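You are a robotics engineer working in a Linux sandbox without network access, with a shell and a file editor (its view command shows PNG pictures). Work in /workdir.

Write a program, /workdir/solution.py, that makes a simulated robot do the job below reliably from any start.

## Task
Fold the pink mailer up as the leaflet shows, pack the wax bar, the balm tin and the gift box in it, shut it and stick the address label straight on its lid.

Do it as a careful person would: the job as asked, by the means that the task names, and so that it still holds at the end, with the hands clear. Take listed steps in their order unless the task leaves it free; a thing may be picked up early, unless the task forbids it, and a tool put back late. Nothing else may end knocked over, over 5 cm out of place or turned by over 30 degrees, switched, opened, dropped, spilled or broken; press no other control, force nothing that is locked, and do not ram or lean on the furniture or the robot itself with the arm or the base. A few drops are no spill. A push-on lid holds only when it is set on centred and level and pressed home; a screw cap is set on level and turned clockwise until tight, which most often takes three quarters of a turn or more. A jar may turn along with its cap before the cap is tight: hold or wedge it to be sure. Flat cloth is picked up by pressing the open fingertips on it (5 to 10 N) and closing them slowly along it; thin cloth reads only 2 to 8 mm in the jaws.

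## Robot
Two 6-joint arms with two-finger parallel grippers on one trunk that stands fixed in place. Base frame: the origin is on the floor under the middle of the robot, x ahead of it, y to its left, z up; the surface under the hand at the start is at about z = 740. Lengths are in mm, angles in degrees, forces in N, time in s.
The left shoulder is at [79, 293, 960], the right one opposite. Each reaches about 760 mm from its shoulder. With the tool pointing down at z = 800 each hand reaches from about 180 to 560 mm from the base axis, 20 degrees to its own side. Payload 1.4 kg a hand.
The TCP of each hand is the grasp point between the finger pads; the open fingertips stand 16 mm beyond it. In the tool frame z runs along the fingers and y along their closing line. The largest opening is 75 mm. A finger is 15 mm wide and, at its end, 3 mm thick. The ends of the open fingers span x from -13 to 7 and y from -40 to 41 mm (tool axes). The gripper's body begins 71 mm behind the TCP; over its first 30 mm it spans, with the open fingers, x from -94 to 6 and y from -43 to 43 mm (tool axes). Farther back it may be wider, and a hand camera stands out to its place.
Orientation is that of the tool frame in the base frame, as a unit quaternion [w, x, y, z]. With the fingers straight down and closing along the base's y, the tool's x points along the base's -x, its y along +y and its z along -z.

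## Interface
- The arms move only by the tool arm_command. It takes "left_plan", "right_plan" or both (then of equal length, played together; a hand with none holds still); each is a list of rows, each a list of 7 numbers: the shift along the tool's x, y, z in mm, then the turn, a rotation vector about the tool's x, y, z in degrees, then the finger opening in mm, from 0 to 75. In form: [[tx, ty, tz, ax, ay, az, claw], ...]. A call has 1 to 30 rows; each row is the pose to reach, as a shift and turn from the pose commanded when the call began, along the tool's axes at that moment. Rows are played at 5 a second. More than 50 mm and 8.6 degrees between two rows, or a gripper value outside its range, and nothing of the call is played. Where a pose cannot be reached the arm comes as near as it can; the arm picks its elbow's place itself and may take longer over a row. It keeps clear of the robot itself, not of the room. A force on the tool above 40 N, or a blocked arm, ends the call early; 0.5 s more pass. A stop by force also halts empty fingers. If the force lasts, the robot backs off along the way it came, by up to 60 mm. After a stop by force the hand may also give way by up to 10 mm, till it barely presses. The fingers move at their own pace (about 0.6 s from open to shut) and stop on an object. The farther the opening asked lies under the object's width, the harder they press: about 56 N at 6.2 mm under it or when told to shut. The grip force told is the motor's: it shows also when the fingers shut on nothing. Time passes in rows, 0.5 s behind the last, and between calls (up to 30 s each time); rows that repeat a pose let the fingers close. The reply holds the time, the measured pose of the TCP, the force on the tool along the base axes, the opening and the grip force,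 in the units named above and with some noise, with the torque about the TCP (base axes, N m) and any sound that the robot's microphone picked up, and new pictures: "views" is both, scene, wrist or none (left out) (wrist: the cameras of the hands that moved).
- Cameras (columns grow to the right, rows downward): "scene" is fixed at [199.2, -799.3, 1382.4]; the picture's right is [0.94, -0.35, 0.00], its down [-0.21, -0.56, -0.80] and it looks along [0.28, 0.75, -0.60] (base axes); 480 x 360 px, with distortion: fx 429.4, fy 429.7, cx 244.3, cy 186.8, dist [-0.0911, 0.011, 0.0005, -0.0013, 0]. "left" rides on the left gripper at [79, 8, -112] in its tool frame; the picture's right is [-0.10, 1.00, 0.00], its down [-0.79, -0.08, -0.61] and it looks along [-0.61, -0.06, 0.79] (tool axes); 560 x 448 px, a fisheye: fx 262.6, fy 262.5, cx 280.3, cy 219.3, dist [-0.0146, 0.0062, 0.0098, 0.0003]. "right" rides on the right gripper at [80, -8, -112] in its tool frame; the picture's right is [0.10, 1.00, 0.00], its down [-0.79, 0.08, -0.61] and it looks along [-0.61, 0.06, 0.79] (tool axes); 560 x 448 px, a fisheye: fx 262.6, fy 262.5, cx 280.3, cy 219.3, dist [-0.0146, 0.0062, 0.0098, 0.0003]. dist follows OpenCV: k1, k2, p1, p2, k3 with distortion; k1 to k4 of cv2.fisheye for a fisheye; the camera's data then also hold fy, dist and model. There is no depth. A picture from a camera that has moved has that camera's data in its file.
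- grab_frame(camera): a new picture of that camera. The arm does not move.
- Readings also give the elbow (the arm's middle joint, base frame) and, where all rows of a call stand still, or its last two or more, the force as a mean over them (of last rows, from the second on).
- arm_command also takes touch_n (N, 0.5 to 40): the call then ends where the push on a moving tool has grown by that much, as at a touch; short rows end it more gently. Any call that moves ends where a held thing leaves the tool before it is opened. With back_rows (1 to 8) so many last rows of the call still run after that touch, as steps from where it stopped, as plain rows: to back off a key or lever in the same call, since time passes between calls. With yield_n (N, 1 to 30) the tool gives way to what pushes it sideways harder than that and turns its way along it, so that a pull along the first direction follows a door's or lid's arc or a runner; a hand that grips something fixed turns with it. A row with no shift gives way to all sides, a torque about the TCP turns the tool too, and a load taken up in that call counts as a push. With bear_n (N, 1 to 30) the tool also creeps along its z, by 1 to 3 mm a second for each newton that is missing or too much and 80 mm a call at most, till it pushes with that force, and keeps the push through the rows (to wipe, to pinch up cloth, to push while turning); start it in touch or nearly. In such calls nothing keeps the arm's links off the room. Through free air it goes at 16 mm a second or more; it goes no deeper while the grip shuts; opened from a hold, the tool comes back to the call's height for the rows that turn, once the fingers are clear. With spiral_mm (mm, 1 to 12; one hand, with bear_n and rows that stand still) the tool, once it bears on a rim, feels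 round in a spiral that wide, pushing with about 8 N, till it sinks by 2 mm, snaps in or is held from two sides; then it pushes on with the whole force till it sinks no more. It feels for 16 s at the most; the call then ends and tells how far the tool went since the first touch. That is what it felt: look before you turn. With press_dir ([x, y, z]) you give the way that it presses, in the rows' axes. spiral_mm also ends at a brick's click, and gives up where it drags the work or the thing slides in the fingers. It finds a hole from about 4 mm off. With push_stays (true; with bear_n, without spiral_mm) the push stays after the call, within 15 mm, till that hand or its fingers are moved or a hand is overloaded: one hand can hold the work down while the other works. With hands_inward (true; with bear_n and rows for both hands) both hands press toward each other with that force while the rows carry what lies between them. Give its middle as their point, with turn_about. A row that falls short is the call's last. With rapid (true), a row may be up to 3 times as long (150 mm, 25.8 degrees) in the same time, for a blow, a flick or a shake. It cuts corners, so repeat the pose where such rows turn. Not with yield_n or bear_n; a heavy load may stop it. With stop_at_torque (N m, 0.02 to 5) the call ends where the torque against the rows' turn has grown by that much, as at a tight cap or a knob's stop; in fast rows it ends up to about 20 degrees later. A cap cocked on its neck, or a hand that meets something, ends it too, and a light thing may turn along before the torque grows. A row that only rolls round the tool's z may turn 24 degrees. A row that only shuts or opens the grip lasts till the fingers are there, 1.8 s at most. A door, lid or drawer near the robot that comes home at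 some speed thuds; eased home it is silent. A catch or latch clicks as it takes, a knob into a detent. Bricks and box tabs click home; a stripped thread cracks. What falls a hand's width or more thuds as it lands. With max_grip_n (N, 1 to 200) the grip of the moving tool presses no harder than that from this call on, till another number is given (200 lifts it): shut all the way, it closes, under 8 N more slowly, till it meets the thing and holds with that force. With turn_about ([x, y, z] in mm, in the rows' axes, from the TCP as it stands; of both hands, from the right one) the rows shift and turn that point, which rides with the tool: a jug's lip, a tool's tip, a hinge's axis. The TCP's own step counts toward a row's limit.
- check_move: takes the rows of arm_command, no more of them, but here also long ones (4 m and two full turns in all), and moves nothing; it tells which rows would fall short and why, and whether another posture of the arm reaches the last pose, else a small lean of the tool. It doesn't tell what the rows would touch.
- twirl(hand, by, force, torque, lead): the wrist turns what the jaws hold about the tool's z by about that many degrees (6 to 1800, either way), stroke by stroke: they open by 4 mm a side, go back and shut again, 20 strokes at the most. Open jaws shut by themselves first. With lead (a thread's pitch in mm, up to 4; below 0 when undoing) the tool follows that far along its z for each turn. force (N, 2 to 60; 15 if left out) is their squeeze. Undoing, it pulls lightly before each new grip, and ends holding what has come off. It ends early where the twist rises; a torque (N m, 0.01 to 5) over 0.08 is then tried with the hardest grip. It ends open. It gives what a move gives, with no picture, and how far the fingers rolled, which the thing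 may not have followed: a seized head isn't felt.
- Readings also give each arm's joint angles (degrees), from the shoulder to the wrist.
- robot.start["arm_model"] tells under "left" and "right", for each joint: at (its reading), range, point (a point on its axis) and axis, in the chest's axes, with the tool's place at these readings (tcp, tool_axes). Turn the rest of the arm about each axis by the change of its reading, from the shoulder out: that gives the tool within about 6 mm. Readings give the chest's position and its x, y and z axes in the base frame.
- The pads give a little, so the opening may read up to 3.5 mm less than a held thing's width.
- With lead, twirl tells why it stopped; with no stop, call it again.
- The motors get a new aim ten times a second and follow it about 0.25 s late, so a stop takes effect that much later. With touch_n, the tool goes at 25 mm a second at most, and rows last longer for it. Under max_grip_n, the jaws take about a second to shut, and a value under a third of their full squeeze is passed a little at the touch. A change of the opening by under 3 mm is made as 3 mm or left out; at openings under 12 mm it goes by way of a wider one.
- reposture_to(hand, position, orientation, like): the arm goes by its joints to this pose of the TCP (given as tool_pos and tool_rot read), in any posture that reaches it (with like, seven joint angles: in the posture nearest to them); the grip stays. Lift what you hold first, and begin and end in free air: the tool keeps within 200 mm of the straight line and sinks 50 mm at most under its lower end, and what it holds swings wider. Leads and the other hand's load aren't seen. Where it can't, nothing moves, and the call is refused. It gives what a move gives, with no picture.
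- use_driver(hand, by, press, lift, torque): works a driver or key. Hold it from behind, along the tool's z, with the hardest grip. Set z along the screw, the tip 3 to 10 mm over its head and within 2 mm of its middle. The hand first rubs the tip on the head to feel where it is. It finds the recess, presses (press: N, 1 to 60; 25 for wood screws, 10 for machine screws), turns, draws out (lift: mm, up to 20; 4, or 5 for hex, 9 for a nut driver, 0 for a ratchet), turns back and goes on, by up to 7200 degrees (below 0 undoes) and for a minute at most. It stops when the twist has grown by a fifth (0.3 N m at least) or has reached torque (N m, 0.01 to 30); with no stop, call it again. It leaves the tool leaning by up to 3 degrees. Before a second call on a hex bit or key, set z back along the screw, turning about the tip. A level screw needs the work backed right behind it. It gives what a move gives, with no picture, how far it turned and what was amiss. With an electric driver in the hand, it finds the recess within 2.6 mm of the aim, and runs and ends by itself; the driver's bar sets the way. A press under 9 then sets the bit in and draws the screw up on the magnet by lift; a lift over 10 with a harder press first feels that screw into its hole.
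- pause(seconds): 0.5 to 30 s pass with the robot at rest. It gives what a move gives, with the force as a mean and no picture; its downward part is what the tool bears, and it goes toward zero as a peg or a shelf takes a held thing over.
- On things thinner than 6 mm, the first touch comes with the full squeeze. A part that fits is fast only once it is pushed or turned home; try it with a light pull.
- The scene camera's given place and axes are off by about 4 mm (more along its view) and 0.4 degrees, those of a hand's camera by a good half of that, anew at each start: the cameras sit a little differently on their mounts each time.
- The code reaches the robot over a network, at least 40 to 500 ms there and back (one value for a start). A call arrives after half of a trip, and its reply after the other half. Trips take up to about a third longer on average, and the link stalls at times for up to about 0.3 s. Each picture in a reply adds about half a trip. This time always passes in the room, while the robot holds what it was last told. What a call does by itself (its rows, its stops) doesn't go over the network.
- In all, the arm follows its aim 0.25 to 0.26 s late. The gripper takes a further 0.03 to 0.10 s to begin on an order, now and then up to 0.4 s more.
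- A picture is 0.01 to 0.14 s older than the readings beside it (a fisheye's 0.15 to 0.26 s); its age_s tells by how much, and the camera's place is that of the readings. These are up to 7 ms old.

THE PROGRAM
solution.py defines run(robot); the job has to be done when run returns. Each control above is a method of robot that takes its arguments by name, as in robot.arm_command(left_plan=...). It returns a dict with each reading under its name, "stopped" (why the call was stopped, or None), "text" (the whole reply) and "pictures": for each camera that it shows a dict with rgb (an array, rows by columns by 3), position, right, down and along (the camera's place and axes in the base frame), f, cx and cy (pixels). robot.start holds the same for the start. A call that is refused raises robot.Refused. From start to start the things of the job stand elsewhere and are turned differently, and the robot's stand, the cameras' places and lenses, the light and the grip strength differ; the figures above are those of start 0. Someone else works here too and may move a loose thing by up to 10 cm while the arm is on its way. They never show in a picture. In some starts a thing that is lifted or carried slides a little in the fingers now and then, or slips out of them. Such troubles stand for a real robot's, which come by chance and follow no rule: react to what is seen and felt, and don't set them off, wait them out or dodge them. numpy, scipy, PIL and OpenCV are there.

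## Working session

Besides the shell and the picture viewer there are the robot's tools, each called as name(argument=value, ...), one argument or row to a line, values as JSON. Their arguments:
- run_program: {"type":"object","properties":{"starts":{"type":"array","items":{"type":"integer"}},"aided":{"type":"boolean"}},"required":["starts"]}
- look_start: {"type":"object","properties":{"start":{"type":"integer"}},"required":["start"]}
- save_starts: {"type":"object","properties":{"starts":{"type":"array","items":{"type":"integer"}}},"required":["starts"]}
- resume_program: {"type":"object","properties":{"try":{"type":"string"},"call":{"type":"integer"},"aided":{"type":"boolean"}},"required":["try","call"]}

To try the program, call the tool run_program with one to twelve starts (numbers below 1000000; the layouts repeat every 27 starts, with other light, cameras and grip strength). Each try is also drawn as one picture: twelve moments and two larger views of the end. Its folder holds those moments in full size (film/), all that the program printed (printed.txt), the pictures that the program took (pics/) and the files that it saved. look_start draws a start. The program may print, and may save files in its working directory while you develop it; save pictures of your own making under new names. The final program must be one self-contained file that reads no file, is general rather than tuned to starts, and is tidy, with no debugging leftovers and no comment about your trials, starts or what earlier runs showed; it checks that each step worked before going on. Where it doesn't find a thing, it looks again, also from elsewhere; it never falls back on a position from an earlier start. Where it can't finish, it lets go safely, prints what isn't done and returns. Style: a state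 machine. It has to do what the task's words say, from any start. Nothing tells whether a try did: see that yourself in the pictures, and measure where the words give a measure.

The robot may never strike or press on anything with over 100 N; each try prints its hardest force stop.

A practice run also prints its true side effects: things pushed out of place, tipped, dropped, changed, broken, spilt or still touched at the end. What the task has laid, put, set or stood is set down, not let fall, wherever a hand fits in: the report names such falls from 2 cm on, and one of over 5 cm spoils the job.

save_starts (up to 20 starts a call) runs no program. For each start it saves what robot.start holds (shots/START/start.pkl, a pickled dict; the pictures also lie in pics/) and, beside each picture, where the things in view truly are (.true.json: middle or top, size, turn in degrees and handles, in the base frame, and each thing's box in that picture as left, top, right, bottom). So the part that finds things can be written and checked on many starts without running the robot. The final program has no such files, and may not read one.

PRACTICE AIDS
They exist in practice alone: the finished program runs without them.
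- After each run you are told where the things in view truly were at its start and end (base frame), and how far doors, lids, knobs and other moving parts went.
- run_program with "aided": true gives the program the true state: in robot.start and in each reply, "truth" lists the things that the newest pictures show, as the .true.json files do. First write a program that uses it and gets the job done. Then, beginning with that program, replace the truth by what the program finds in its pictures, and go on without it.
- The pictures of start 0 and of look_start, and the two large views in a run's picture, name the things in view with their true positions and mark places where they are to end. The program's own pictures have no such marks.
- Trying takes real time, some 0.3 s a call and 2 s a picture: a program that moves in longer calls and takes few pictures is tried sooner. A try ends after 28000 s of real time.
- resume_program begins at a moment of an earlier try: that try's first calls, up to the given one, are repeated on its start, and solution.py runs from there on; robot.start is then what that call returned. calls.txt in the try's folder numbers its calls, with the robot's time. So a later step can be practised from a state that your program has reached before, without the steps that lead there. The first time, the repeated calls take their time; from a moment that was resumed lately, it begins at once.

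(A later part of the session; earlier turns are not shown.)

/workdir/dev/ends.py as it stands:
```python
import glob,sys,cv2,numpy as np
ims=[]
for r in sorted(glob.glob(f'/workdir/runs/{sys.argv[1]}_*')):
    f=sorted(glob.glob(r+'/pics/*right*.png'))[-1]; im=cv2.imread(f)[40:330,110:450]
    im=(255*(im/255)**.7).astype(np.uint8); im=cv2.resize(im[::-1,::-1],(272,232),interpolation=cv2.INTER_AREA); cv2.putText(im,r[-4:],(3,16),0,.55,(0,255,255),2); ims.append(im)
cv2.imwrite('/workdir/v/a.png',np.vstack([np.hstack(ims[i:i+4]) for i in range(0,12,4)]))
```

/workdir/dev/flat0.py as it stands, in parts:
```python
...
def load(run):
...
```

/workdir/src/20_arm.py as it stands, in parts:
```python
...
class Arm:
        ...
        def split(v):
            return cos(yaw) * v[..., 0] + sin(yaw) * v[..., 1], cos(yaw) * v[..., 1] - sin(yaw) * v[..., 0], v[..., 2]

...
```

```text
truly, parts that move: pink mailer front wall turns from 90 (shut) to 0 (open) degrees: 0 at the start, 0 to 150.7 on the way, 89.3 at the end; pink mailer left front ear turns from 90 (shut) to 0 (open) degrees: -0 at the start, -42.3 to 146 on the way, 89.5 at the end; pink mailer right front ear turns from 90 (shut) to 0 (open) degrees: -0 at the start, -42.3 to 139.5 on the way, 89.5 at the end; pink mailer left outer wall turns from 90 (shut) to 0 (open) degrees: -0 at the start, -0 to 94.1 on the way, 89.6 at the end; pink mailer right outer wall turns from 90 (shut) to 0 (open) degrees: -0 at the start, -0 to 93.9 on the way, 89.6 at the end; pink mailer back wall turns from 90 (shut) to 0 (open) degrees: -0 at the start, -0 to 91.2 on the way, 91.1 at the end; pink mailer left wall top turns from 90 (shut) to 0 (open) degrees: 0 at the start, 0 to 98.4 on the way, 90 at the end; pink mailer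 right wall top turns from 90 (shut) to 0 (open) degrees: 0 at the start, 0 to 98.1 on the way, 82.4 at the end
Trouble while packing: the balm tin has been moved.

start 7027: the program ran to its end; ended at 1280 s after 526 calls; force stops 0; side effects: none; picture: runs/165_start7027/film.png
truly, at the start (base frame, mm): pink mailer middle [448.0, -64.0, 741.0], turned -74.0 degrees; wax bar middle [529.0, 263.0, 753.0], turned -89.0 degrees; pink mailer inside top [452.0, -63.0, 743.0], turned -74.0 degrees; balm tin middle [441.0, 256.0, 753.0], turned -78.0 degrees; gift box middle [617.0, 270.0, 753.0], turned -82.0 degrees; address label middle [515.0, -437.0, 815.0], turned -79.0 degrees; label feeder middle [552.0, -430.0, 777.0], turned -79.0 degrees; pink mailer right inner wall middle [501.0, -254.0, 741.0], turned to 0.0 degrees (shut 90.0, open 0.0); pink mailer right front ear middle [395.0, -199.0, 741.0], turned to -0.0 degrees (shut 90.0, open 0.0); orange t-shirt middle [661.0, -619.0, 770.0], its own corners (two of the hem, then the upper outer ends) [[673.0, -651.0, 749.0], [679.0, -625.0, 741.0], [748.0, -561.0, 741.0], [562.0, -646.0, 742.0]], the middle of its top edge [645.0, -576.0, 742.0], 22% lying open; pink mailer right wall top middle [492.0, -220.0, 741.0], turned to 0.0 degrees (shut 90.0, open 0.0); order tray middle [529.0, 263.0, 744.0], turned -86.0 degrees; pink mailer right outer wall middle [482.0, -186.0, 741.0], turned to -0.0 degrees (shut 90.0, open 0.0); pink mailer left inner wall middle [395.0, 125.0, 741.0], turned to 0.0 degrees (shut 90.0, open 0.0)
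truly, at the end (base frame, mm): address label middle [421.0, -44.0, 806.0], turned -91.0 degrees; pink mailer left wall top middle [419.0, 72.0, 807.0], turned to 89.8 degrees (shut 90.0, open 0.0); pink mailer right wall top middle [417.0, -108.0, 807.0], turned to 89.9 degrees (shut 90.0, open 0.0); pink mailer left lid wing middle [420.0, 64.0, 780.0], turned to 89.1 degrees (shut 90.0, open 0.0); pink mailer left outer wall middle [419.0, 75.0, 774.0], turned to 89.6 degrees (shut 90.0, open 0.0); pink mailer right lid wing middle [418.0, -101.0, 780.0], turned to 89.1 degrees (shut 90.0, open 0.0); pink mailer right outer wall middle [417.0, -112.0, 774.0], turned to 89.6 degrees (shut 90.0, open 0.0); pink mailer left inner wall middle [419.0, 68.0, 775.0], turned to 89.5 degrees (shut 90.0, open 0.0); pink mailer right inner wall middle [417.0, -105.0, 775.0], turned to 89.5 degrees (shut 90.0, open 0.0); pink mailer lid middle [418.0, -18.0, 804.0], turned to 91.3 degrees (shut 90.0, open 0.0); pink mailer front wall middle [361.0, -18.0, 774.0], turned to 89.3 degrees (shut 90.0, open 0.0); order tray middle [529.0, 263.0, 744.0], turned -86.0 degrees; label feeder middle [552.0, -430.0, 777.0], turned -79.0 degrees
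truly, parts that move: pink mailer right inner wall turns from 90 (shut) to 0 (open) degrees: 0 at the start, 0 to 109.1 on the way, 89.5 at the end; pink mailer right front ear turns from 90 (shut) to 0 (open) degrees: -0 at the start, -34.6 to 139.9 on the way, 89.5 at the end; pink mailer right wall top turns from 90 (shut) to 0 (open) degrees: 0 at the start, 0 to 99.1 on the way, 89.9 at the end; pink mailer right outer wall turns from 90 (shut) to 0 (open) degrees: -0 at the start, -0 to 95.8 on the way, 89.6 at the end; pink mailer left inner wall turns from 90 (shut) to 0 (open) degrees: 0 at the start, 0 to 98.9 on the way, 89.5 at the end; pink mailer left wall top turns from 90 (shut) to 0 (open) degrees: 0 at the start, 0 to 98.4 on the way, 89.8 at the end; pink mailer left front ear turns from 90 (shut) to 0 (open) degrees: -0 at the start, -34.6 to 147.5 on the way, 89.5 at the end; pink mailer left outer wall turns from 90 (shut) to 0 (open) degrees: -0 at the start, -0 to 94.7 on the way, 89.6 at the end

start 7028: the program ran to its end; ended at 1379 s after 569 calls; force stops 0; side effects: none; picture: runs/165_start7028/film.png
truly, at the start (base frame, mm): pink mailer middle [363.0, 31.0, 741.0], turned -66.0 degrees; wax bar middle [401.0, 345.0, 753.0], turned -106.0 degrees; pink mailer inside top [366.0, 33.0, 743.0], turned -66.0 degrees; balm tin middle [315.0, 364.0, 753.0], turned -95.0 degrees; gift box middle [486.0, 325.0, 753.0], turned -99.0 degrees; address label middle [377.0, -346.0, 815.0], turned -80.0 degrees; label feeder middle [415.0, -339.0, 777.0], turned -80.0 degrees; pink mailer left inner wall middle [281.0, 211.0, 741.0], turned to 0.0 degrees (shut 90.0, open 0.0); pink mailer left wall top middle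 [296.0, 179.0, 741.0], turned to 0.0 degrees (shut 90.0, open 0.0); pink mailer left outer wall middle [310.0, 146.0, 741.0], turned to -0.0 degrees (shut 90.0, open 0.0); order tray middle [401.0, 345.0, 744.0], turned -103.0 degrees; pink mailer left back ear middle [395.0, 172.0, 741.0], turned to 0.0 degrees (shut 90.0, open 0.0); pink mailer left front ear middle [235.0, 100.0, 741.0], turned to -0.0 degrees (shut 90.0, open 0.0); pink mailer left lid wing middle [479.0, 201.0, 741.0], turned to 0.0 degrees (shut 90.0, open 0.0); pink mailer back wall middle [444.0, 68.0, 741.0], turned to -0.0 degrees (shut 90.0, open 0.0); orange t-shirt middle [561.0, -519.0, 770.0], its own corners (two of the hem, then the upper outer ends) [[573.0, -551.0, 749.0], [580.0, -525.0, 741.0], [648.0, -461.0, 741.0], [462.0, -546.0, 742.0]], the middle of its top edge [545.0, -475.0, 742.0], 22% lying open
truly, at the end (base frame, mm): address label middle [441.0, -28.0, 806.0], turned -75.0 degrees; pink mailer right wall top middle [456.0, -95.0, 807.0], turned to 89.2 degrees (shut 90.0, open 0.0); pink mailer left wall top middle [407.0, 78.0, 807.0], turned to 90.0 degrees (shut 90.0, open 0.0); pink mailer right outer wall middle [457.0, -99.0, 774.0], turned to 89.6 degrees (shut 90.0, open 0.0); pink mailer right lid wing middle [455.0, -87.0, 780.0], turned to 89.1 degrees (shut 90.0, open 0.0); pink mailer left lid wing middle [410.0, 71.0, 780.0], turned to 89.1 degrees (shut 90.0, open 0.0); pink mailer left outer wall middle [406.0, 81.0, 774.0], turned to 89.6 degrees (shut 90.0, open 0.0); pink mailer right inner wall middle [455.0, -92.0, 775.0], turned to 90.2 degrees (shut 90.0, open 0.0); pink mailer left inner wall middle [408.0, 75.0, 775.0], turned to 89.4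 degrees (shut 90.0, open 0.0); pink mailer lid middle [432.0, -8.0, 804.0], turned to 91.5 degrees (shut 90.0, open 0.0); label feeder middle [415.0, -339.0, 777.0], turned -80.0 degrees; pink mailer front wall middle [377.0, -24.0, 774.0], turned to 89.5 degrees (shut 90.0, open 0.0); order tray middle [401.0, 345.0, 744.0], turned -103.0 degrees; mailer leaflet middle [777.0, 19.0, 873.0], turned -102.0 degrees; orange t-shirt middle [561.0, -519.0, 770.0], its own corners (two of the hem, then the upper outer ends) [[573.0, -551.0, 749.0], [580.0, -525.0, 741.0], [648.0, -461.0, 741.0], [462.0, -546.0, 742.0]], the middle of its top edge [545.0, -475.0, 742.0], 22% lying open
truly, parts that move: pink mailer left inner wall turns from 90 (shut) to 0 (open) degrees: 0 at the start, 0 to 106.2 on the way, 89.4 at the end; pink mailer left wall top turns from 90 (shut) to 0 (open) degrees: 0 at the start, 0 to 98.1 on the way, 90 at the end; pink mailer left outer wall turns from 90 (shut) to 0 (open) degrees: -0 at the start, -0 to 95.9 on the way, 89.6 at the end; pink mailer left back ear turns from 90 (shut) to 0 (open) degrees: 0 at the start, 0 to 142.3 on the way, 89.5 at the end; pink mailer left front ear turns from 90 (shut) to 0 (open) degrees: -0 at the start, -27.9 to 150 on the way, 89.5 at the end; pink mailer left lid wing turns from 90 (shut) to 0 (open) degrees: 0 at the start, -0.4 to 150.3 on the way, 89.1 at the end; pink mailer back wall turns from 90 (shut) to 0 (open) degrees: -0 at the start, -0.1 to 91.2 on the way, 90.9 at the end; pink mailer front wall turns from 90 (shut) to 0 (open) degrees: 0 at the start, 0 to 147.2 on the way, 89.5 at the end
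Trouble while packing: the arm was stopped: stopped in row 7 (left hand): the held thing left the tool; the commanded pose is now the measured one.

start 7029: the program ran to its end; ended at 1493 s after 601 calls; force stops 0; side effects: none; picture: runs/165_start7029/film.png
truly, at the start (base frame, mm): pink mailer middle [339.0, 42.0, 741.0], turned -107.0 degrees; wax bar middle [400.0, 388.0, 753.0], turned -87.0 degrees; pink mailer inside top [342.0, 41.0, 743.0], turned -107.0 degrees; balm tin middle [313.0, 378.0, 753.0], turned -76.0 degrees; gift box middle [488.0, 397.0, 753.0], turned -80.0 degrees; address label middle [394.0, -275.0, 815.0], turned -64.0 degrees; pink mailer front wall middle [254.0, 68.0, 741.0], turned to 0.0 degrees (shut 90.0, open 0.0); pink mailer right front ear middle [222.0, -43.0, 741.0], turned to -0.0 degrees (shut 90.0, open 0.0); pink mailer right outer wall middle [302.0, -78.0, 741.0], turned to -0.0 degrees (shut 90.0, open 0.0); pink mailer right wall top middle [292.0, -113.0, 741.0], turned to 0.0 degrees (shut 90.0, open 0.0); pink mailer back wall middle [424.0, 17.0, 741.0], turned to -0.0 degrees (shut 90.0, open 0.0); pink mailer right inner wall middle [282.0, -147.0, 741.0], turned to 0.0 degrees (shut 90.0, open 0.0); pink mailer right back ear middle [389.0, -93.0, 741.0], turned to 0.0 degrees (shut 90.0, open 0.0); pink mailer left front ear middle [288.0, 178.0, 741.0], turned to -0.0 degrees (shut 90.0, open 0.0); pink mailer left outer wall middle [375.0, 163.0, 741.0], turned to -0.0 degrees (shut 90.0, open 0.0); pink mailer left inner wall middle [395.0, 231.0, 741.0], turned to 0.0 degrees (shut 90.0, open 0.0)
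truly, at the end (base frame, mm): address label middle [432.0, 14.0, 806.0], turned -75.0 degrees; pink mailer right wall top middle [442.0, -50.0, 807.0], turned to 90.0 degrees (shut 90.0, open 0.0); pink mailer left wall top middle [397.0, 125.0, 807.0], turned to 90.1 degrees (shut 90.0, open 0.0); pink mailer right lid wing middle [441.0, -42.0, 780.0], turned to 89.1 degrees (shut 90.0, open 0.0); pink mailer right outer wall middle [442.0, -53.0, 774.0], turned to 89.6 degrees (shut 90.0, open 0.0); pink mailer left lid wing middle [400.0, 117.0, 780.0], turned to 89.4 degrees (shut 90.0, open 0.0); pink mailer left outer wall middle [397.0, 128.0, 774.0], turned to 89.6 degrees (shut 90.0, open 0.0); pink mailer right inner wall middle [441.0, -46.0, 775.0], turned to 89.4 degrees (shut 90.0, open 0.0); pink mailer left inner wall middle [398.0, 121.0, 775.0], turned to 89.3 degrees (shut 90.0, open 0.0); label feeder middle [428.0, -259.0, 777.0], turned -64.0 degrees; pink mailer lid middle [420.0, 38.0, 804.0], turned to 91.3 degrees (shut 90.0, open 0.0); pink mailer front wall middle [364.0, 23.0, 774.0], turned to 89.3 degrees (shut 90.0, open 0.0); order tray middle [400.0, 388.0, 744.0], turned -84.0 degrees; mailer leaflet middle [787.0, 33.0, 873.0], turned -100.0 degrees; orange t-shirt middle [561.0, -469.0, 770.0], its own corners (two of the hem, then the upper outer ends) [[573.0, -501.0, 749.0], [579.0, -475.0, 741.0], [648.0, -411.0, 741.0], [462.0, -496.0, 742.0]], the middle of its top edge [545.0, -426.0, 742.0], 22% lying open
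truly, parts that move: pink mailer front wall turns from 90 (shut) to 0 (open) degrees: 0 at the start, 0 to 147.5 on the way, 89.3 at the end; pink mailer right front ear turns from 90 (shut) to 0 (open) degrees: -0 at the start, -29.3 to 143.7 on the way, 89.5 at the end; pink mailer right outer wall turns from 90 (shut) to 0 (open) degrees: -0 at the start, -0 to 95.1 on the way, 89.6 at the end; pink mailer right wall top turns from 90 (shut) to 0 (open) degrees: 0 at the start, 0 to 98.7 on the way, 90 at the end; pink mailer back wall turns from 90 (shut) to 0 (open) degrees: -0 at the start, -0.1 to 91.2 on the way, 91.1 at the end; pink mailer right inner wall turns from 90 (shut) to 0 (open) degrees: 0 at the start, 0 to 110.6 on the way, 89.4 at the end; pink mailer right back ear turns from 90 (shut) to 0 (open) degrees: 0 at the start, 0 to 143.5 on the way, 89.5 at the end; pink mailer left front ear turns from 90 (shut) to 0 (open) degrees: -0 at the start, -29.3 to 148.5 on the way, 89.5 at the end

start 7030: the program ran to its end; ended at 1302 s after 541 calls; force stops 0; side effects: none; picture: runs/165_start7030/film.png
truly, at the start (base frame, mm): pink mailer middle [384.0, -99.0, 741.0], turned -93.0 degrees; wax bar middle [452.0, 234.0, 753.0], turned -87.0 degrees; pink mailer inside top [388.0, -99.0, 743.0], turned -93.0 degrees; balm tin middle [364.0, 225.0, 753.0], turned -76.0 degrees; gift box middle [539.0, 242.0, 753.0], turned -80.0 degrees; address label middle [437.0, -414.0, 815.0], turned -97.0 degrees; pink mailer right outer wall middle [378.0, -225.0, 741.0], turned to -0.0 degrees (shut 90.0, open 0.0); pink mailer right front ear middle [291.0, -209.0, 741.0], turned to -0.0 degrees (shut 90.0, open 0.0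); pink mailer right wall top middle [376.0, -260.0, 741.0], turned to 0.0 degrees (shut 90.0, open 0.0); pink mailer front wall middle [296.0, -94.0, 741.0], turned to 0.0 degrees (shut 90.0, open 0.0); pink mailer left inner wall middle [394.0, 98.0, 741.0], turned to 0.0 degrees (shut 90.0, open 0.0); order tray middle [452.0, 234.0, 744.0], turned -84.0 degrees; pink mailer right inner wall middle [374.0, -296.0, 741.0], turned to 0.0 degrees (shut 90.0, open 0.0); pink mailer right back ear middle [466.0, -218.0, 741.0], turned to 0.0 degrees (shut 90.0, open 0.0); pink mailer left wall top middle [393.0, 63.0, 741.0], turned to 0.0 degrees (shut 90.0, open 0.0); pink mailer back wall middle [473.0, -104.0, 741.0], turned to -0.0 degrees (shut 90.0, open 0.0)
truly, at the end (base frame, mm): address label middle [425.0, -31.0, 806.0], turned -90.0 degrees; pink mailer right wall top middle [422.0, -98.0, 807.0], turned to 89.3 degrees (shut 90.0, open 0.0); pink mailer left wall top middle [418.0, 82.0, 806.0], turned to 90.7 degrees (shut 90.0, open 0.0); pink mailer right outer wall middle [422.0, -101.0, 774.0], turned to 89.6 degrees (shut 90.0, open 0.0); pink mailer right lid wing middle [423.0, -90.0, 780.0], turned to 89.6 degrees (shut 90.0, open 0.0); pink mailer left lid wing middle [419.0, 75.0, 780.0], turned to 89.1 degrees (shut 90.0, open 0.0); pink mailer left outer wall middle [418.0, 86.0, 774.0], turned to 89.6 degrees (shut 90.0, open 0.0); pink mailer right inner wall middle [422.0, -94.0, 775.0], turned to 90.1 degrees (shut 90.0, open 0.0); pink mailer left inner wall middle [418.0, 79.0, 774.0], turned to 88.7 degrees (shut 90.0, open 0.0); pink mailer lid middle [420.0, -8.0, 804.0], turned to 91.3 degrees (shut 90.0, open 0.0); order tray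 middle [452.0, 234.0, 744.0], turned -84.0 degrees; pink mailer front wall middle [363.0, -9.0, 774.0], turned to 89.3 degrees (shut 90.0, open 0.0); label feeder middle [475.0, -418.0, 777.0], turned -97.0 degrees; mailer leaflet middle [833.0, -107.0, 873.0], turned -80.0 degrees
truly, parts that move: pink mailer right outer wall turns from 90 (shut) to 0 (open) degrees: -0 at the start, -0 to 93.8 on the way, 89.6 at the end; pink mailer right front ear turns from 90 (shut) to 0 (open) degrees: -0 at the start, -59 to 141.4 on the way, 89.5 at the end; pink mailer right wall top turns from 90 (shut) to 0 (open) degrees: 0 at the start, 0 to 98.6 on the way, 89.3 at the end; pink mailer front wall turns from 90 (shut) to 0 (open) degrees: 0 at the start, 0 to 155.4 on the way, 89.3 at the end; pink mailer left inner wall turns from 90 (shut) to 0 (open) degrees: 0 at the start, 0 to 108.6 on the way, 88.7 at the end; pink mailer right inner wall turns from 90 (shut) to 0 (open) degrees: 0 at the start, 0 to 109.6 on the way, 90.1 at the end; pink mailer right back ear turns from 90 (shut) to 0 (open) degrees: 0 at the start, 0 to 143.2 on the way, 89.5 at the end; pink mailer left wall top turns from 90 (shut) to 0 (open) degrees: 0 at the start, 0 to 98.5 on the way, 90.7 at the end

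start 7031: the program ran to its end; ended at 1237 s after 532 calls; force stops 0; side effects: none; picture: runs/165_start7031/film.png
truly, at the start (base frame, mm): pink mailer middle [441.0, -55.0, 741.0], turned -81.0 degrees; wax bar middle [502.0, 283.0, 753.0], turned -89.0 degrees; pink mailer inside top [445.0, -55.0, 743.0], turned -81.0 degrees; balm tin middle [414.0, 278.0, 753.0], turned -78.0 degrees; gift box middle [590.0, 289.0, 753.0], turned -82.0 degrees; address label middle [507.0, -346.0, 815.0], turned -84.0 degrees; pink mailer front wall middle [354.0, -69.0, 741.0], turned to 0.0 degrees (shut 90.0, open 0.0); pink mailer right front ear middle [373.0, -183.0, 741.0], turned to -0.0 degrees (shut 90.0, open 0.0); pink mailer right outer wall middle [461.0, -180.0, 741.0], turned to -0.0 degrees (shut 90.0, open 0.0); pink mailer left front ear middle [337.0, 45.0, 741.0], turned to -0.0 degrees (shut 90.0, open 0.0); pink mailer right wall top middle [467.0, -215.0, 741.0], turned to 0.0 degrees (shut 90.0, open 0.0); pink mailer right inner wall middle [472.0, -250.0, 741.0], turned to 0.0 degrees (shut 90.0, open 0.0); pink mailer left outer wall middle [421.0, 69.0, 741.0], turned to -0.0 degrees (shut 90.0, open 0.0); pink mailer back wall middle [529.0, -41.0, 741.0], turned to -0.0 degrees (shut 90.0, open 0.0); pink mailer right back ear middle [546.0, -155.0, 741.0], turned to 0.0 degrees (shut 90.0, open 0.0); pink mailer left wall top middle [416.0, 105.0, 741.0], turned to 0.0 degrees (shut 90.0, open 0.0)
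truly, at the end (base frame, mm): address label middle [417.0, -38.0, 806.0], turned -92.0 degrees; pink mailer left wall top middle [419.0, 78.0, 807.0], turned to 89.9 degrees (shut 90.0, open 0.0); pink mailer right wall top middle [415.0, -103.0, 807.0], turned to 89.0 degrees (shut 90.0, open 0.0); pink mailer left lid wing middle [420.0, 70.0, 780.0], turned to 89.1 degrees (shut 90.0, open 0.0); pink mailer left outer wall middle [419.0, 81.0, 774.0], turned to 89.6 degrees (shut 90.0, open 0.0); pink mailer left inner wall middle [419.0, 74.0, 775.0], turned to 89.4 degrees (shut 90.0, open 0.0); pink mailer right lid wing middle [416.0, -95.0, 780.0], turned to 89.1 degrees (shut 90.0, open 0.0); pink mailer right outer wall middle [415.0, -106.0, 774.0], turned to 89.6 degrees (shut 90.0, open 0.0); pink mailer right inner wall middle [415.0, -99.0, 775.0], turned to 90.4 degrees (shut 90.0, open 0.0); pink mailer lid middle [417.0, -12.0, 804.0], turned to 91.3 degrees (shut 90.0, open 0.0); pink mailer front wall middle [360.0, -11.0, 774.0], turned to 89.3 degrees (shut 90.0, open 0.0); order tray middle [502.0, 283.0, 744.0], turned -86.0 degrees; label feeder middle [545.0, -342.0, 777.0], turned -84.0 degrees
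truly, parts that move: pink mailer front wall turns from 90 (shut) to 0 (open) degrees: 0 at the start, 0 to 147.5 on the way, 89.3 at the end; pink mailer right front ear turns from 90 (shut) to 0 (open) degrees: -0 at the start, -29.4 to 141.3 on the way, 89.5 at the end; pink mailer right outer wall turns from 90 (shut) to 0 (open) degrees: -0 at the start, -0 to 95.7 on the way, 89.6 at the end; pink mailer left front ear turns from 90 (shut) to 0 (open) degrees: -0 at the start, -29.4 to 146.4 on the way, 89.5 at the end; pink mailer right wall top turns from 90 (shut) to 0 (open) degrees: 0 at the start, 0 to 98.6 on the way, 89 at the end; pink mailer right inner wall turns from 90 (shut) to 0 (open) degrees: 0 at the start, 0 to 107 on the way, 90.4 at the end; pink mailer left outer wall turns from 90 (shut) to 0 (open) degrees: -0 at the start, -0 to 95.1 on the way, 89.6 at the end; pink mailer back wall turns from 90 (shut) to 0 (open) degrees: -0 at the start, -0.1 to 91.2 on the way, 91.1 at the end

start 7032: the program ran to its end; ended at 1382 s after 528 calls; force stops 0; side effects: none; picture: runs/165_start7032/film.png
truly, at the start (base frame, mm): pink mailer middle [387.0, -116.0, 741.0], turned -66.0 degrees; wax bar middle [465.0, 270.0, 753.0], turned -109.0 degrees; pink mailer inside top [390.0, -114.0, 743.0], turned -66.0 degrees; balm tin middle [380.0, 294.0, 753.0], turned -98.0 degrees; gift box middle [550.0, 246.0, 753.0], turned -102.0 degrees; address label middle [467.0, -447.0, 815.0], turned -81.0 degrees; pink mailer front wall middle [306.0, -153.0, 741.0], turned to 0.0 degrees (shut 90.0, open 0.0); pink mailer left front ear middle [260.0, -47.0, 741.0], turned to -0.0 degrees (shut 90.0, open 0.0);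 pink mailer left outer wall middle [335.0, -1.0, 741.0], turned to -0.0 degrees (shut 90.0, open 0.0); pink mailer right front ear middle [354.0, -257.0, 741.0], turned to -0.0 degrees (shut 90.0, open 0.0); pink mailer left wall top middle [320.0, 32.0, 741.0], turned to 0.0 degrees (shut 90.0, open 0.0); pink mailer right outer wall middle [439.0, -231.0, 741.0], turned to -0.0 degrees (shut 90.0, open 0.0); pink mailer back wall middle [468.0, -79.0, 741.0], turned to -0.0 degrees (shut 90.0, open 0.0); pink mailer left back ear middle [419.0, 25.0, 741.0], turned to 0.0 degrees (shut 90.0, open 0.0); pink mailer left inner wall middle [306.0, 64.0, 741.0], turned to 0.0 degrees (shut 90.0, open 0.0); pink mailer right wall top middle [454.0, -263.0, 741.0], turned to 0.0 degrees (shut 90.0, open 0.0)
truly, at the end (base frame, mm): address label middle [425.0, -45.0, 806.0], turned -91.0 degrees; pink mailer right wall top middle [421.0, -110.0, 807.0], turned to 88.2 degrees (shut 90.0, open 0.0); pink mailer left wall top middle [423.0, 70.0, 807.0], turned to 90.0 degrees (shut 90.0, open 0.0); pink mailer right lid wing middle [423.0, -103.0, 780.0], turned to 89.1 degrees (shut 90.0, open 0.0); pink mailer right outer wall middle [421.0, -114.0, 774.0], turned to 89.6 degrees (shut 90.0, open 0.0); pink mailer left lid wing middle [424.0, 62.0, 780.0], turned to 89.1 degrees (shut 90.0, open 0.0); pink mailer left outer wall middle [423.0, 73.0, 774.0], turned to 89.6 degrees (shut 90.0, open 0.0); pink mailer right inner wall middle [421.0, -107.0, 775.0], turned to 91.2 degrees (shut 90.0, open 0.0); pink mailer left inner wall middle [423.0, 66.0, 775.0], turned to 89.4 degrees (shut 90.0, open 0.0); pink mailer lid middle [422.0, -20.0, 804.0], turned to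 91.3 degrees (shut 90.0, open 0.0); pink mailer front wall middle [365.0, -20.0, 774.0], turned to 89.3 degrees (shut 90.0, open 0.0); order tray middle [465.0, 270.0, 744.0], turned -106.0 degrees; label feeder middle [504.0, -441.0, 777.0], turned -81.0 degrees; mailer leaflet middle [806.0, -114.0, 873.0], turned -86.0 degrees
truly, parts that move: pink mailer front wall turns from 90 (shut) to 0 (open) degrees: 0 at the start, 0 to 147.1 on the way, 89.3 at the end; pink mailer left front ear turns from 90 (shut) to 0 (open) degrees: -0 at the start, -27.9 to 147.9 on the way, 89.5 at the end; pink mailer left outer wall turns from 90 (shut) to 0 (open) degrees: -0 at the start, -0 to 95.5 on the way, 89.6 at the end; pink mailer right front ear turns from 90 (shut) to 0 (open) degrees: -0 at the start, -27.9 to 144.8 on the way, 89.5 at the end; pink mailer left wall top turns from 90 (shut) to 0 (open) degrees: 0 at the start, 0 to 98.3 on the way, 90 at the end; pink mailer right outer wall turns from 90 (shut) to 0 (open) degrees: -0 at the start, -0 to 96.1 on the way, 89.6 at the end; pink mailer back wall turns from 90 (shut) to 0 (open) degrees: -0 at the start, -0 to 91.2 on the way, 91.1 at the end; pink mailer left back ear turns from 90 (shut) to 0 (open) degrees: 0 at the start, 0 to 145 on the way, 89.5 at the end
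Trouble while packing: the arm was stopped: stopped in row 10 (left hand): the held thing left the tool; the commanded pose is now the measured one.

start 7033: the program ran to its end; ended at 1175 s after 505 calls; force stops 0; side effects: none; picture: runs/165_start7033/film.png
truly, at the start (base frame, mm): pink mailer middle [380.0, -39.0, 741.0], turned -100.0 degrees; wax bar middle [434.0, 320.0, 753.0], turned -90.0 degrees; pink mailer inside top [384.0, -39.0, 743.0], turned -100.0 degrees; balm tin middle [346.0, 316.0, 753.0], turned -79.0 degrees; gift box middle [522.0, 325.0, 753.0], turned -83.0 degrees; address label middle [439.0, -390.0, 815.0], turned -100.0 degrees; pink mailer right front ear middle [273.0, -136.0, 741.0], turned to -0.0 degrees (shut 90.0, open 0.0); pink mailer front wall middle [293.0, -23.0, 741.0], turned to 0.0 degrees (shut 90.0, open 0.0); pink mailer left inner wall middle [415.0, 155.0, 741.0], turned to 0.0 degrees (shut 90.0, open 0.0); pink mailer right outer wall middle [358.0, -163.0, 741.0], turned to -0.0 degrees (shut 90.0, open 0.0); pink mailer left wall top middle [409.0, 121.0, 741.0], turned to 0.0 degrees (shut 90.0, open 0.0); pink mailer left front ear middle [315.0, 90.0, 741.0], turned to -0.0 degrees (shut 90.0, open 0.0); pink mailer right wall top middle [351.0, -198.0, 741.0], turned to 0.0 degrees (shut 90.0, open 0.0); pink mailer left outer wall middle [403.0, 85.0, 741.0], turned to -0.0 degrees (shut 90.0, open 0.0); order tray middle [434.0, 320.0, 744.0], turned -87.0 degrees; pink mailer right inner wall middle [345.0, -233.0, 741.0], turned to 0.0 degrees (shut 90.0, open 0.0)
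truly, at the end (base frame, mm): address label middle [422.0, -33.0, 806.0], turned -92.0 degrees; pink mailer left wall top middle [421.0, 82.0, 806.0], turned to 90.5 degrees (shut 90.0, open 0.0); pink mailer right wall top middle [418.0, -98.0, 806.0], turned to 90.9 degrees (shut 90.0, open 0.0); pink mailer left lid wing middle [422.0, 74.0, 780.0], turned to 89.1 degrees (shut 90.0, open 0.0); pink mailer left outer wall middle [421.0, 86.0, 774.0], turned to 89.6 degrees (shut 90.0, open 0.0); pink mailer right lid wing middle [420.0, -90.0, 780.0], turned to 89.1 degrees (shut 90.0, open 0.0); pink mailer right outer wall middle [418.0, -101.0, 774.0], turned to 89.6 degrees (shut 90.0, open 0.0); pink mailer left inner wall middle [421.0, 78.0, 774.0], turned to 88.9 degrees (shut 90.0, open 0.0); pink mailer right inner wall middle [418.0, -94.0, 774.0], turned to 88.5 degrees (shut 90.0, open 0.0); pink mailer lid middle [420.0, -8.0, 804.0], turned to 91.3 degrees (shut 90.0, open 0.0); pink mailer front wall middle [363.0, -7.0, 774.0], turned to 89.3 degrees (shut 90.0, open 0.0); order tray middle [434.0, 320.0, 744.0], turned -87.0 degrees; label feeder middle [476.0, -396.0, 777.0], turned -100.0 degrees
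truly, parts that move: pink mailer right front ear turns from 90 (shut) to 0 (open) degrees: -0 at the start, -28.5 to 141.9 on the way, 89.5 at the end; pink mailer front wall turns from 90 (shut) to 0 (open) degrees: 0 at the start, 0 to 147.3 on the way, 89.3 at the end; pink mailer left inner wall turns from 90 (shut) to 0 (open) degrees: 0 at the start, 0 to 99.4 on the way, 88.9 at the end; pink mailer right outer wall turns from 90 (shut) to 0 (open) degrees: -0 at the start, -0 to 95.3 on the way, 89.6 at the end; pink mailer left wall top turns from 90 (shut) to 0 (open) degrees: 0 at the start, 0 to 99 on the way, 90.5 at the end; pink mailer left front ear turns from 90 (shut) to 0 (open) degrees: -0 at the start, -28.5 to 146.4 on the way, 89.5 at the end; pink mailer right wall top turns from 90 (shut) to 0 (open) degrees: 0 at the start, 0 to 99.2 on the way, 90.9 at the end; pink mailer left outer wall turns from 90 (shut) to 0 (open) degrees: -0 at the start, -0 to 95.4 on the way, 89.6 at the end

start 7034: the program ran to its end; ended at 1469 s after 576 calls; force stops 1, the hardest at 44 N; side effects: none; picture: runs/165_start7034/film.png
truly, at the start (base frame, mm): pink mailer middle [312.0, -18.0, 741.0], turned -74.0 degrees; wax bar middle [434.0, 287.0, 753.0], turned -92.0 degrees; pink mailer inside top [316.0, -17.0, 743.0], turned -74.0 degrees; balm tin middle [346.0, 286.0, 753.0], turned -81.0 degrees; gift box middle [522.0, 289.0, 753.0], turned -85.0 degrees; address label middle [431.0, -332.0, 815.0], turned -113.0 degrees; pink mailer right outer wall middle [348.0, -139.0, 741.0], turned to -0.0 degrees (shut 90.0, open 0.0); order tray middle [434.0, 287.0, 744.0], turned -89.0 degrees; pink mailer right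 front ear middle [261.0, -154.0, 741.0], turned to -0.0 degrees (shut 90.0, open 0.0); pink mailer right wall top middle [358.0, -174.0, 741.0], turned to 0.0 degrees (shut 90.0, open 0.0); pink mailer front wall middle [227.0, -44.0, 741.0], turned to 0.0 degrees (shut 90.0, open 0.0); pink mailer right back ear middle [429.0, -104.0, 741.0], turned to 0.0 degrees (shut 90.0, open 0.0); pink mailer back wall middle [398.0, 7.0, 741.0], turned to -0.0 degrees (shut 90.0, open 0.0); pink mailer left back ear middle [364.0, 117.0, 741.0], turned to 0.0 degrees (shut 90.0, open 0.0); pink mailer left inner wall middle [256.0, 171.0, 741.0], turned to 0.0 degrees (shut 90.0, open 0.0); pink mailer right inner wall middle [368.0, -207.0, 741.0], turned to 0.0 degrees (shut 90.0, open 0.0)
truly, at the end (base frame, mm): address label middle [428.0, -23.0, 806.0], turned -93.0 degrees; pink mailer left wall top middle [434.0, 86.0, 806.0], turned to 91.0 degrees (shut 90.0, open 0.0); pink mailer right wall top middle [425.0, -94.0, 806.0], turned to 91.4 degrees (shut 90.0, open 0.0); pink mailer left lid wing middle [434.0, 78.0, 780.0], turned to 89.1 degrees (shut 90.0, open 0.0); pink mailer left outer wall middle [434.0, 89.0, 774.0], turned to 89.6 degrees (shut 90.0, open 0.0); pink mailer right lid wing middle [427.0, -87.0, 780.0], turned to 89.1 degrees (shut 90.0, open 0.0); pink mailer right outer wall middle [425.0, -98.0, 774.0], turned to 89.6 degrees (shut 90.0, open 0.0); pink mailer left inner wall middle [433.0, 82.0, 774.0], turned to 88.4 degrees (shut 90.0, open 0.0); pink mailer right inner wall middle [425.0, -91.0, 774.0], turned to 87.9 degrees (shut 90.0, open 0.0); pink mailer lid middle [430.0, -4.0, 804.0], turned to 91.3 degrees (shut 90.0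, open 0.0); pink mailer front wall middle [373.0, -2.0, 774.0], turned to 89.3 degrees (shut 90.0, open 0.0); order tray middle [434.0, 290.0, 744.0], turned -90.0 degrees; label feeder middle [465.0, -347.0, 777.0], turned -113.0 degrees; mailer leaflet middle [760.0, -69.0, 873.0], turned -87.0 degrees
truly, parts that move: pink mailer right outer wall turns from 90 (shut) to 0 (open) degrees: -0 at the start, -0.2 to 94.8 on the way, 89.6 at the end; pink mailer right front ear turns from 90 (shut) to 0 (open) degrees: -0 at the start, -28.1 to 140.5 on the way, 89.5 at the end; pink mailer right wall top turns from 90 (shut) to 0 (open) degrees: 0 at the start, 0 to 98.6 on the way, 91.4 at the end; pink mailer front wall turns from 90 (shut) to 0 (open) degrees: 0 at the start, 0 to 147.2 on the way, 89.3 at the end; pink mailer right back ear turns from 90 (shut) to 0 (open) degrees: 0 at the start, 0 to 143.3 on the way, 89.5 at the end; pink mailer back wall turns from 90 (shut) to 0 (open) degrees: -0 at the start, -0.1 to 91.2 on the way, 91.1 at the end; pink mailer left back ear turns from 90 (shut) to 0 (open) degrees: 0 at the start, 0 to 142.2 on the way, 89.5 at the end; pink mailer left inner wall turns from 90 (shut) to 0 (open) degrees: 0 at the start, 0 to 109 on the way, 88.4 at the end
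Trouble while packing: the wax bar has been moved.

start 7035: the program ran to its end; ended at 1294 s after 558 calls; force stops 0; side effects: none; picture: runs/165_start7035/film.png
truly, at the start (base frame, mm): pink mailer middle [399.0, -10.0, 741.0], turned -103.0 degrees; wax bar middle [441.0, 358.0, 753.0], turned -76.0 degrees; pink mailer inside top [403.0, -10.0, 743.0], turned -103.0 degrees; balm tin middle [357.0, 331.0, 753.0], turned -65.0 degrees; gift box middle [525.0, 384.0, 753.0], turned -69.0 degrees; address label middle [439.0, -307.0, 815.0], turned -110.0 degrees; order tray middle [441.0, 358.0, 744.0], turned -73.0 degrees; pink mailer left inner wall middle [443.0, 183.0, 741.0], turned to 0.0 degrees (shut 90.0, open 0.0); pink mailer left front ear middle [339.0, 122.0, 741.0], turned to -0.0 degrees (shut 90.0, open 0.0); label feeder middle [475.0, -320.0, 777.0], turned -110.0 degrees; pink mailer left wall top middle [435.0, 148.0, 741.0], turned to 0.0 degrees (shut 90.0, open 0.0); pink mailer left outer wall middle [427.0, 113.0, 741.0], turned to -0.0 degrees (shut 90.0, open 0.0); pink mailer right inner wall middle [356.0, -202.0, 741.0], turned to 0.0 degrees (shut 90.0, open 0.0); pink mailer right wall top middle [363.0, -167.0, 741.0], turned to 0.0 degrees (shut 90.0, open 0.0); pink mailer left back ear middle [510.0, 83.0, 741.0], turned to 0.0 degrees (shut 90.0, open 0.0); pink mailer front wall middle [313.0, 10.0, 741.0], turned to 0.0 degrees (shut 90.0, open 0.0)
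truly, at the end (base frame, mm): address label middle [426.0, -40.0, 806.0], turned -91.0 degrees; pink mailer left wall top middle [424.0, 73.0, 807.0], turned to 89.1 degrees (shut 90.0, open 0.0); pink mailer right wall top middle [425.0, -108.0, 807.0], turned to 89.7 degrees (shut 90.0, open 0.0); pink mailer left lid wing middle [426.0, 65.0, 780.0], turned to 89.1 degrees (shut 90.0, open 0.0); pink mailer left outer wall middle [424.0, 76.0, 774.0], turned to 89.6 degrees (shut 90.0, open 0.0); pink mailer right outer wall middle [425.0, -111.0, 774.0], turned to 89.6 degrees (shut 90.0, open 0.0); pink mailer right lid wing middle [426.0, -100.0, 780.0], turned to 89.1 degrees (shut 90.0, open 0.0); pink mailer left inner wall middle [424.0, 69.0, 775.0], turned to 90.3 degrees (shut 90.0, open 0.0); pink mailer right inner wall middle [425.0, -104.0, 775.0], turned to 89.7 degrees (shut 90.0, open 0.0); pink mailer lid middle [425.0, -17.0, 804.0], turned to 91.4 degrees (shut 90.0, open 0.0); label feeder middle [475.0, -320.0, 777.0], turned -110.0 degrees; pink mailer front wall middle [368.0, -18.0, 774.0], turned to 89.3 degrees (shut 90.0, open 0.0); order tray middle [441.0, 358.0, 744.0], turned -73.0 degrees; orange t-shirt middle [611.0, -519.0, 770.0], its own corners (two of the hem, then the upper outer ends) [[623.0, -551.0, 749.0], [630.0, -525.0, 741.0], [698.0, -461.0, 741.0], [512.0, -546.0, 742.0]], the middle of its top edge [595.0, -475.0, 742.0], 22% lying open
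truly, parts that move: pink mailer left inner wall turns from 90 (shut) to 0 (open) degrees: 0 at the start, 0 to 109.9 on the way, 90.3 at the end; pink mailer left front ear turns from 90 (shut) to 0 (open) degrees: -0 at the start, -29.2 to 150 on the way, 89.5 at the end; pink mailer left wall top turns from 90 (shut) to 0 (open) degrees: 0 at the start, 0 to 99 on the way, 89.1 at the end; pink mailer left outer wall turns from 90 (shut) to 0 (open) degrees: -0 at the start, -0 to 95.5 on the way, 89.6 at the end; pink mailer right inner wall turns from 90 (shut) to 0 (open) degrees: 0 at the start, 0 to 108.8 on the way, 89.7 at the end; pink mailer right wall top turns from 90 (shut) to 0 (open) degrees: 0 at the start, 0 to 98.6 on the way, 89.7 at the end; pink mailer left back ear turns from 90 (shut) to 0 (open) degrees: 0 at the start, 0 to 146 on the way, 89.5 at the end; pink mailer front wall turns from 90 (shut) to 0 (open) degrees: 0 at the start, 0 to 147.5 on the way, 89.3 at the end
```

```bash
cd /workdir && mkdir -p v && python3 dev/ends.py 165 && ls runs/165_start7026/pics | grep png | tr '\n' ' ' | tail -c 1500; cat src/70_pack.py
```

```text
left.png 167_right.png 169_left.png 170_right.png 184_left.png 185_right.png 190_left.png 191_right.png 201_left.png 202_right.png 206_left.png 207_right.png 216_left.png 217_right.png 219_left.png 220_right.png 233_left.png 234_right.png 246_left.png 247_right.png 252_left.png 253_right.png 266_left.png 267_right.png 271_left.png 272_right.png 282_left.png 283_right.png 287_left.png 288_right.png 302_left.png 303_right.png 307_left.png 308_right.png 313_left.png 314_right.png 324_left.png 325_right.png 327_left.png 328_right.png 338_left.png 339_right.png 349_left.png 350_right.png 357_left.png 358_right.png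 409_left.png 410_right.png 456_left.png 459_left.png 464_left.png 465_right.png 470_left.png 471_right.png 472_left.png 480_left.png 482_left.png 485_left.png 491_left.png 492_right.png 493_left.png 494_right.png 496_left.png 499_left.png 502_left.png 506_left.png 507_right.png 509_left.png 510_right.png 511_left.png 519_left.png 521_left.png 524_left.png 529_left.png 530_right.png 534_left.png 535_right.png 536_left.png 544_left.png 546_left.png 547_right.png 564_left.png 565_right.png 578_left.png 579_right.png 581_left.png 582_right.png 587_left.png 588_right.png 604_left.png 605_right.png 610_left.png 611_right.png 618_left.png 619_right.png 622_left.png 623_right.png 626_left.png 627_right.png 629_left.png 630_right.png 638_left.png 639_right.png 641_right.png 643_right.png 648_left.png 654_left.png 676_left.png 677_right.png 679_left.png 681_left.png 682_right.png 

# ---------------------------------------------------------------- packing

class Packer(Folder):

    def lean_lid(self, arm, peak=-55):
        """Bend the upright lid back, out of the wrist's way."""
        def stop(angle, effort):
            attitude = hand_pose((0, 0, 0), -arm.side * 25, 55)
            point, _, onward = self.on_panel("lid", angle, 85, arm.side * 45)
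            return Stop(pose(point + (CARD + 4) * onward, self.box[:3, :3]) @ attitude, 0, -effort * onward, {"lid": angle})

        self.reach(arm, stop(18, 0).tool, 0)
        self.move(arm, stop(2, 0), *[stop(angle, 3) for angle in steps(0, peak, 12)], stride=10)
        self.note('bent')
        self.call("pause", seconds=3)
        self.move(arm, *[stop(angle, 0) for angle in steps(peak, 0, 15)], stride=12)
        self.angles["lid"] = -springs_back_to(-peak)
        self.note('leaning')

    def pick(self, arm, ware):
        def way(spare, angle):
            tool = self.wares[ware] @ turn(Z, angle) @ ware.hold
            return [Stop(shift(z=rise) @ tool, ware.size[1] + spare) for rise in (90, 35, 0)]

        self.things.pop("tray", None)
        del self.things[ware.name]
        yaw, handy = heading(self.wares[ware]), heading(self.box) + ware.yaw if self.in_mailer(ware) else -arm.side * 20
        angles = sorted(range(0, 360, ware.symmetry), key=lambda angle: abs(wrap(yaw + angle - handy)))
        angles = angles[:1] if self.in_mailer(ware) else angles
        spare, angle = self.roomiest(arm, way, (21, 10), angles, least=2 - 2 * self.attempt)
        above, hover, grasp = way(spare, angle)
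        self.reach(arm, above.tool, above.opening)
        for viewpoint in (hover.tool, above.tool, above.tool @ shift(y=40), above.tool @ shift(y=-40)):
            self.move(arm, viewpoint)
            if self.locate([self.sight(arm)], ware) or self.in_mailer(ware):
                break
        else:
            raise Trouble(f"the {ware.name} has gone")
        angle += ware.symmetry * round(wrap(yaw - heading(self.wares[ware])) / ware.symmetry)
        if np.abs(difference(grasp.tool, way(spare, angle)[2].tool)).max() > 20:
            raise Trouble(f"the {ware.name} has been moved")
        self.move(arm, *way(spare, angle)[1:], stride=8)
        self.grip(arm, 0, max_grip_n=20)
        self.note('gripped')
        if abs(arm.width - ware.size[1] + 1) > 4:
            raise Trouble(f"the fingers missed the {ware.name}")
        self.things.pop(ware.name, None)
        arm.held = {ware.name: (ware.solid, inverse(ware.hold))}
        self.move(arm, shift(z=90) @ arm.goal, stride=12)

    def check_load(self, arm, ware):
        """Make sure that the ware is still between the fingers, and see how far it has slid."""
        if arm.width < ware.size[1] - 10:
            raise Slipped(f"the {ware.name} has slipped out")
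        held, sights = arm.held[ware.name][1], [self.sight(arm)]
        for colour in ware.colours:
            at, share = ware.fit(sights, [(colour, arm.tool @ held)], (5, 1, 2, 0, 4, 0))
            self.located(ware, at, difference(arm.tool @ held, at), share)
            if share > 0.35:
                x, _, z = difference(arm.tool @ held, at)[:3]
                arm.held[ware.name] = ware.solid, held @ shift(x * ramp(abs(x), 3, 7), 0, z - np.clip(z / 2, -2, 2))
                return

    def over_place(self, ware, held, rise=0.0, aside=0.0):
        """The pose of a hand that holds a ware over its place, or so much nearer to the wall beside it."""
        x, y = ware.place
        return self.box @ on_table(x, y + aside * round(y / 50), ware.yaw, CARD + rise) @ inverse(held)

    def put(self, arm, ware):
        """Lower a ware along the side wall, clear of its neighbour, then close up to that."""
        def tool(*where):
            return self.over_place(ware, arm.held[ware.name][1], *where)

        self.reach(arm, tool(90))
        self.track()
        self.check_load(arm, ware)
        self.move(arm, tool(80), tool(50), stride=12)
        for aside in (7.5, 12):
            self.move(arm, tool(28, aside), stride=6)
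            self.move(arm, tool(5, aside), stride=4)
            self.note('lowered')
            if arm.tool[2, 3] < arm.goal[2, 3] + 6:
                break
        else:
            self.move(arm, tool(50), tool(90), stride=12)
            raise Trouble(f"the {ware.name} does not get down to the floor")
        self.move(arm, tool(3), Stop(tool(0), push=-2 * Z), stride=3)
        self.note('down')
        self.wares[ware] = arm.tool @ arm.held.pop(ware.name)[1]
        self.grip(arm, ware.size[1] + 4)
        self.move(arm, shift(z=20) @ arm.goal, shift(z=85) @ arm.goal, stride=8)

    def in_mailer(self, ware):
        return (np.abs(difference(self.box, self.wares[ware])[:2]) < (HALF_DEPTH, HALF_WIDTH)).all()

    def count_contents(self, arm):
        """Look into the mailer, and note which wares lie in it clear of the lid's flaps."""
        self.reach(arm, self.reachable(arm, self.hand((0, arm.side * 22, 115), -arm.side * 90, -3)), 75)
        sight, self.packed = self.sight(arm), set()
        for ware in WARES:
            if self.locate([sight], ware) and self.in_mailer(ware):
                del self.things[ware.name]
                if apply(inverse(self.box) @ self.wares[ware], ware.coloured)[:, 0].min() > -37:
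                    self.packed.add(ware)
```

View /workdir/v/a.png

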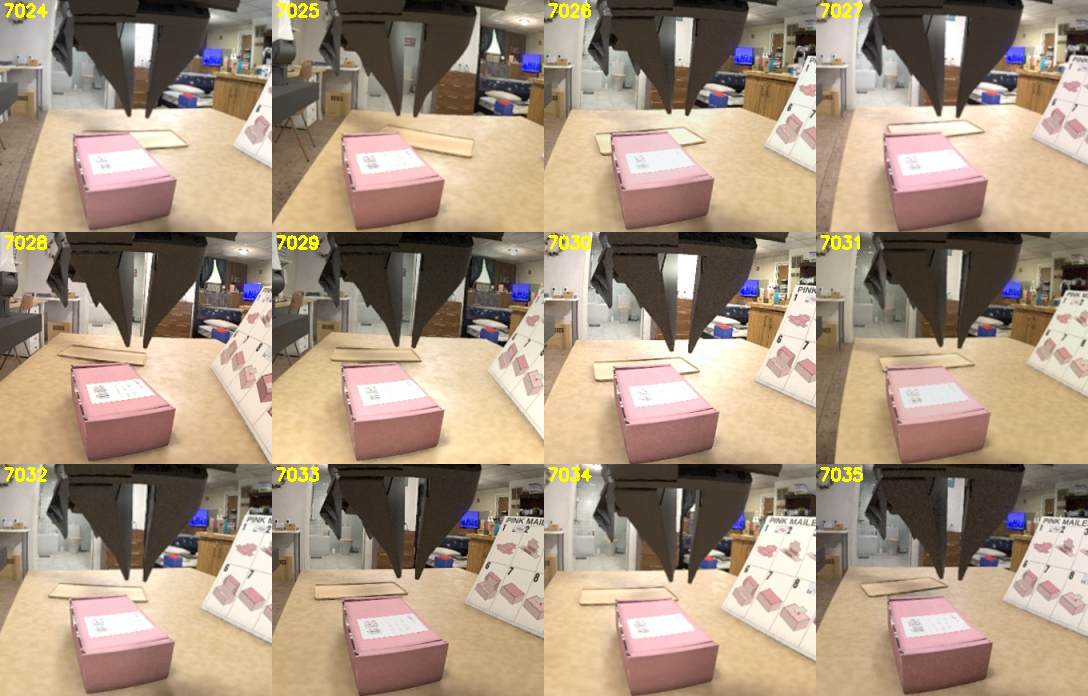

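```bash
cd /workdir && cat > dev/contents.py <<'E'
import glob,sys,cv2,json,numpy as np
ims=[]
for r in sorted(glob.glob(f'/workdir/runs/{sys.argv[1]}_*')):
    c=[]
    for f in sorted(glob.glob(r+'/pics/*left.png')):
        d=json.load(open(f[:-4]+'.json')); a=np.array(d['along']); p=d['position']
        if a[1]>.5 and a[2]<-.65 and p[1]<100: c.append(f)
    im=cv2.imread(c[-1])[0:260,110:450]
    im=(255*(im/255)**.65).astype(np.uint8); im=cv2.resize(im,(289,221),interpolation=cv2.INTER_AREA); cv2.putText(im,r[-4:]+' #'+c[-1].split('/')[-1][:3],(3,16),0,.55,(0,255,255),2); ims.append(im)
cv2.imwrite('/workdir/v/b.png',np.vstack([np.hstack(ims[i:i+4]) for i in range(0,12,4)]))
E
python3 dev/contents.py 165; python3 - <<'E'
import cv2,numpy as np
r='/workdir/runs/165_start7026/pics/'
ims=[]
for f in ('464_left','470_left','604_left','682_right'):
    im=cv2.imread(r+f+'.png')[0:250,130:430]; im=(255*(im/255)**.6).astype(np.uint8); ims.append(cv2.resize(im[::-1,::-1],None,fx=2,fy=2,interpolation=cv2.INTER_CUBIC))
cv2.imwrite('/workdir/v/c.png',np.vstack([np.hstack(ims[:2]),np.hstack(ims[2:])]))
E
```

```text
Traceback (most recent call last):
  File "/workdir/dev/contents.py", line 8, in <module>
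    im=cv2.imread(c[-1])[0:260,110:450]
                  ~^^^^
IndexError: list index out of range
```

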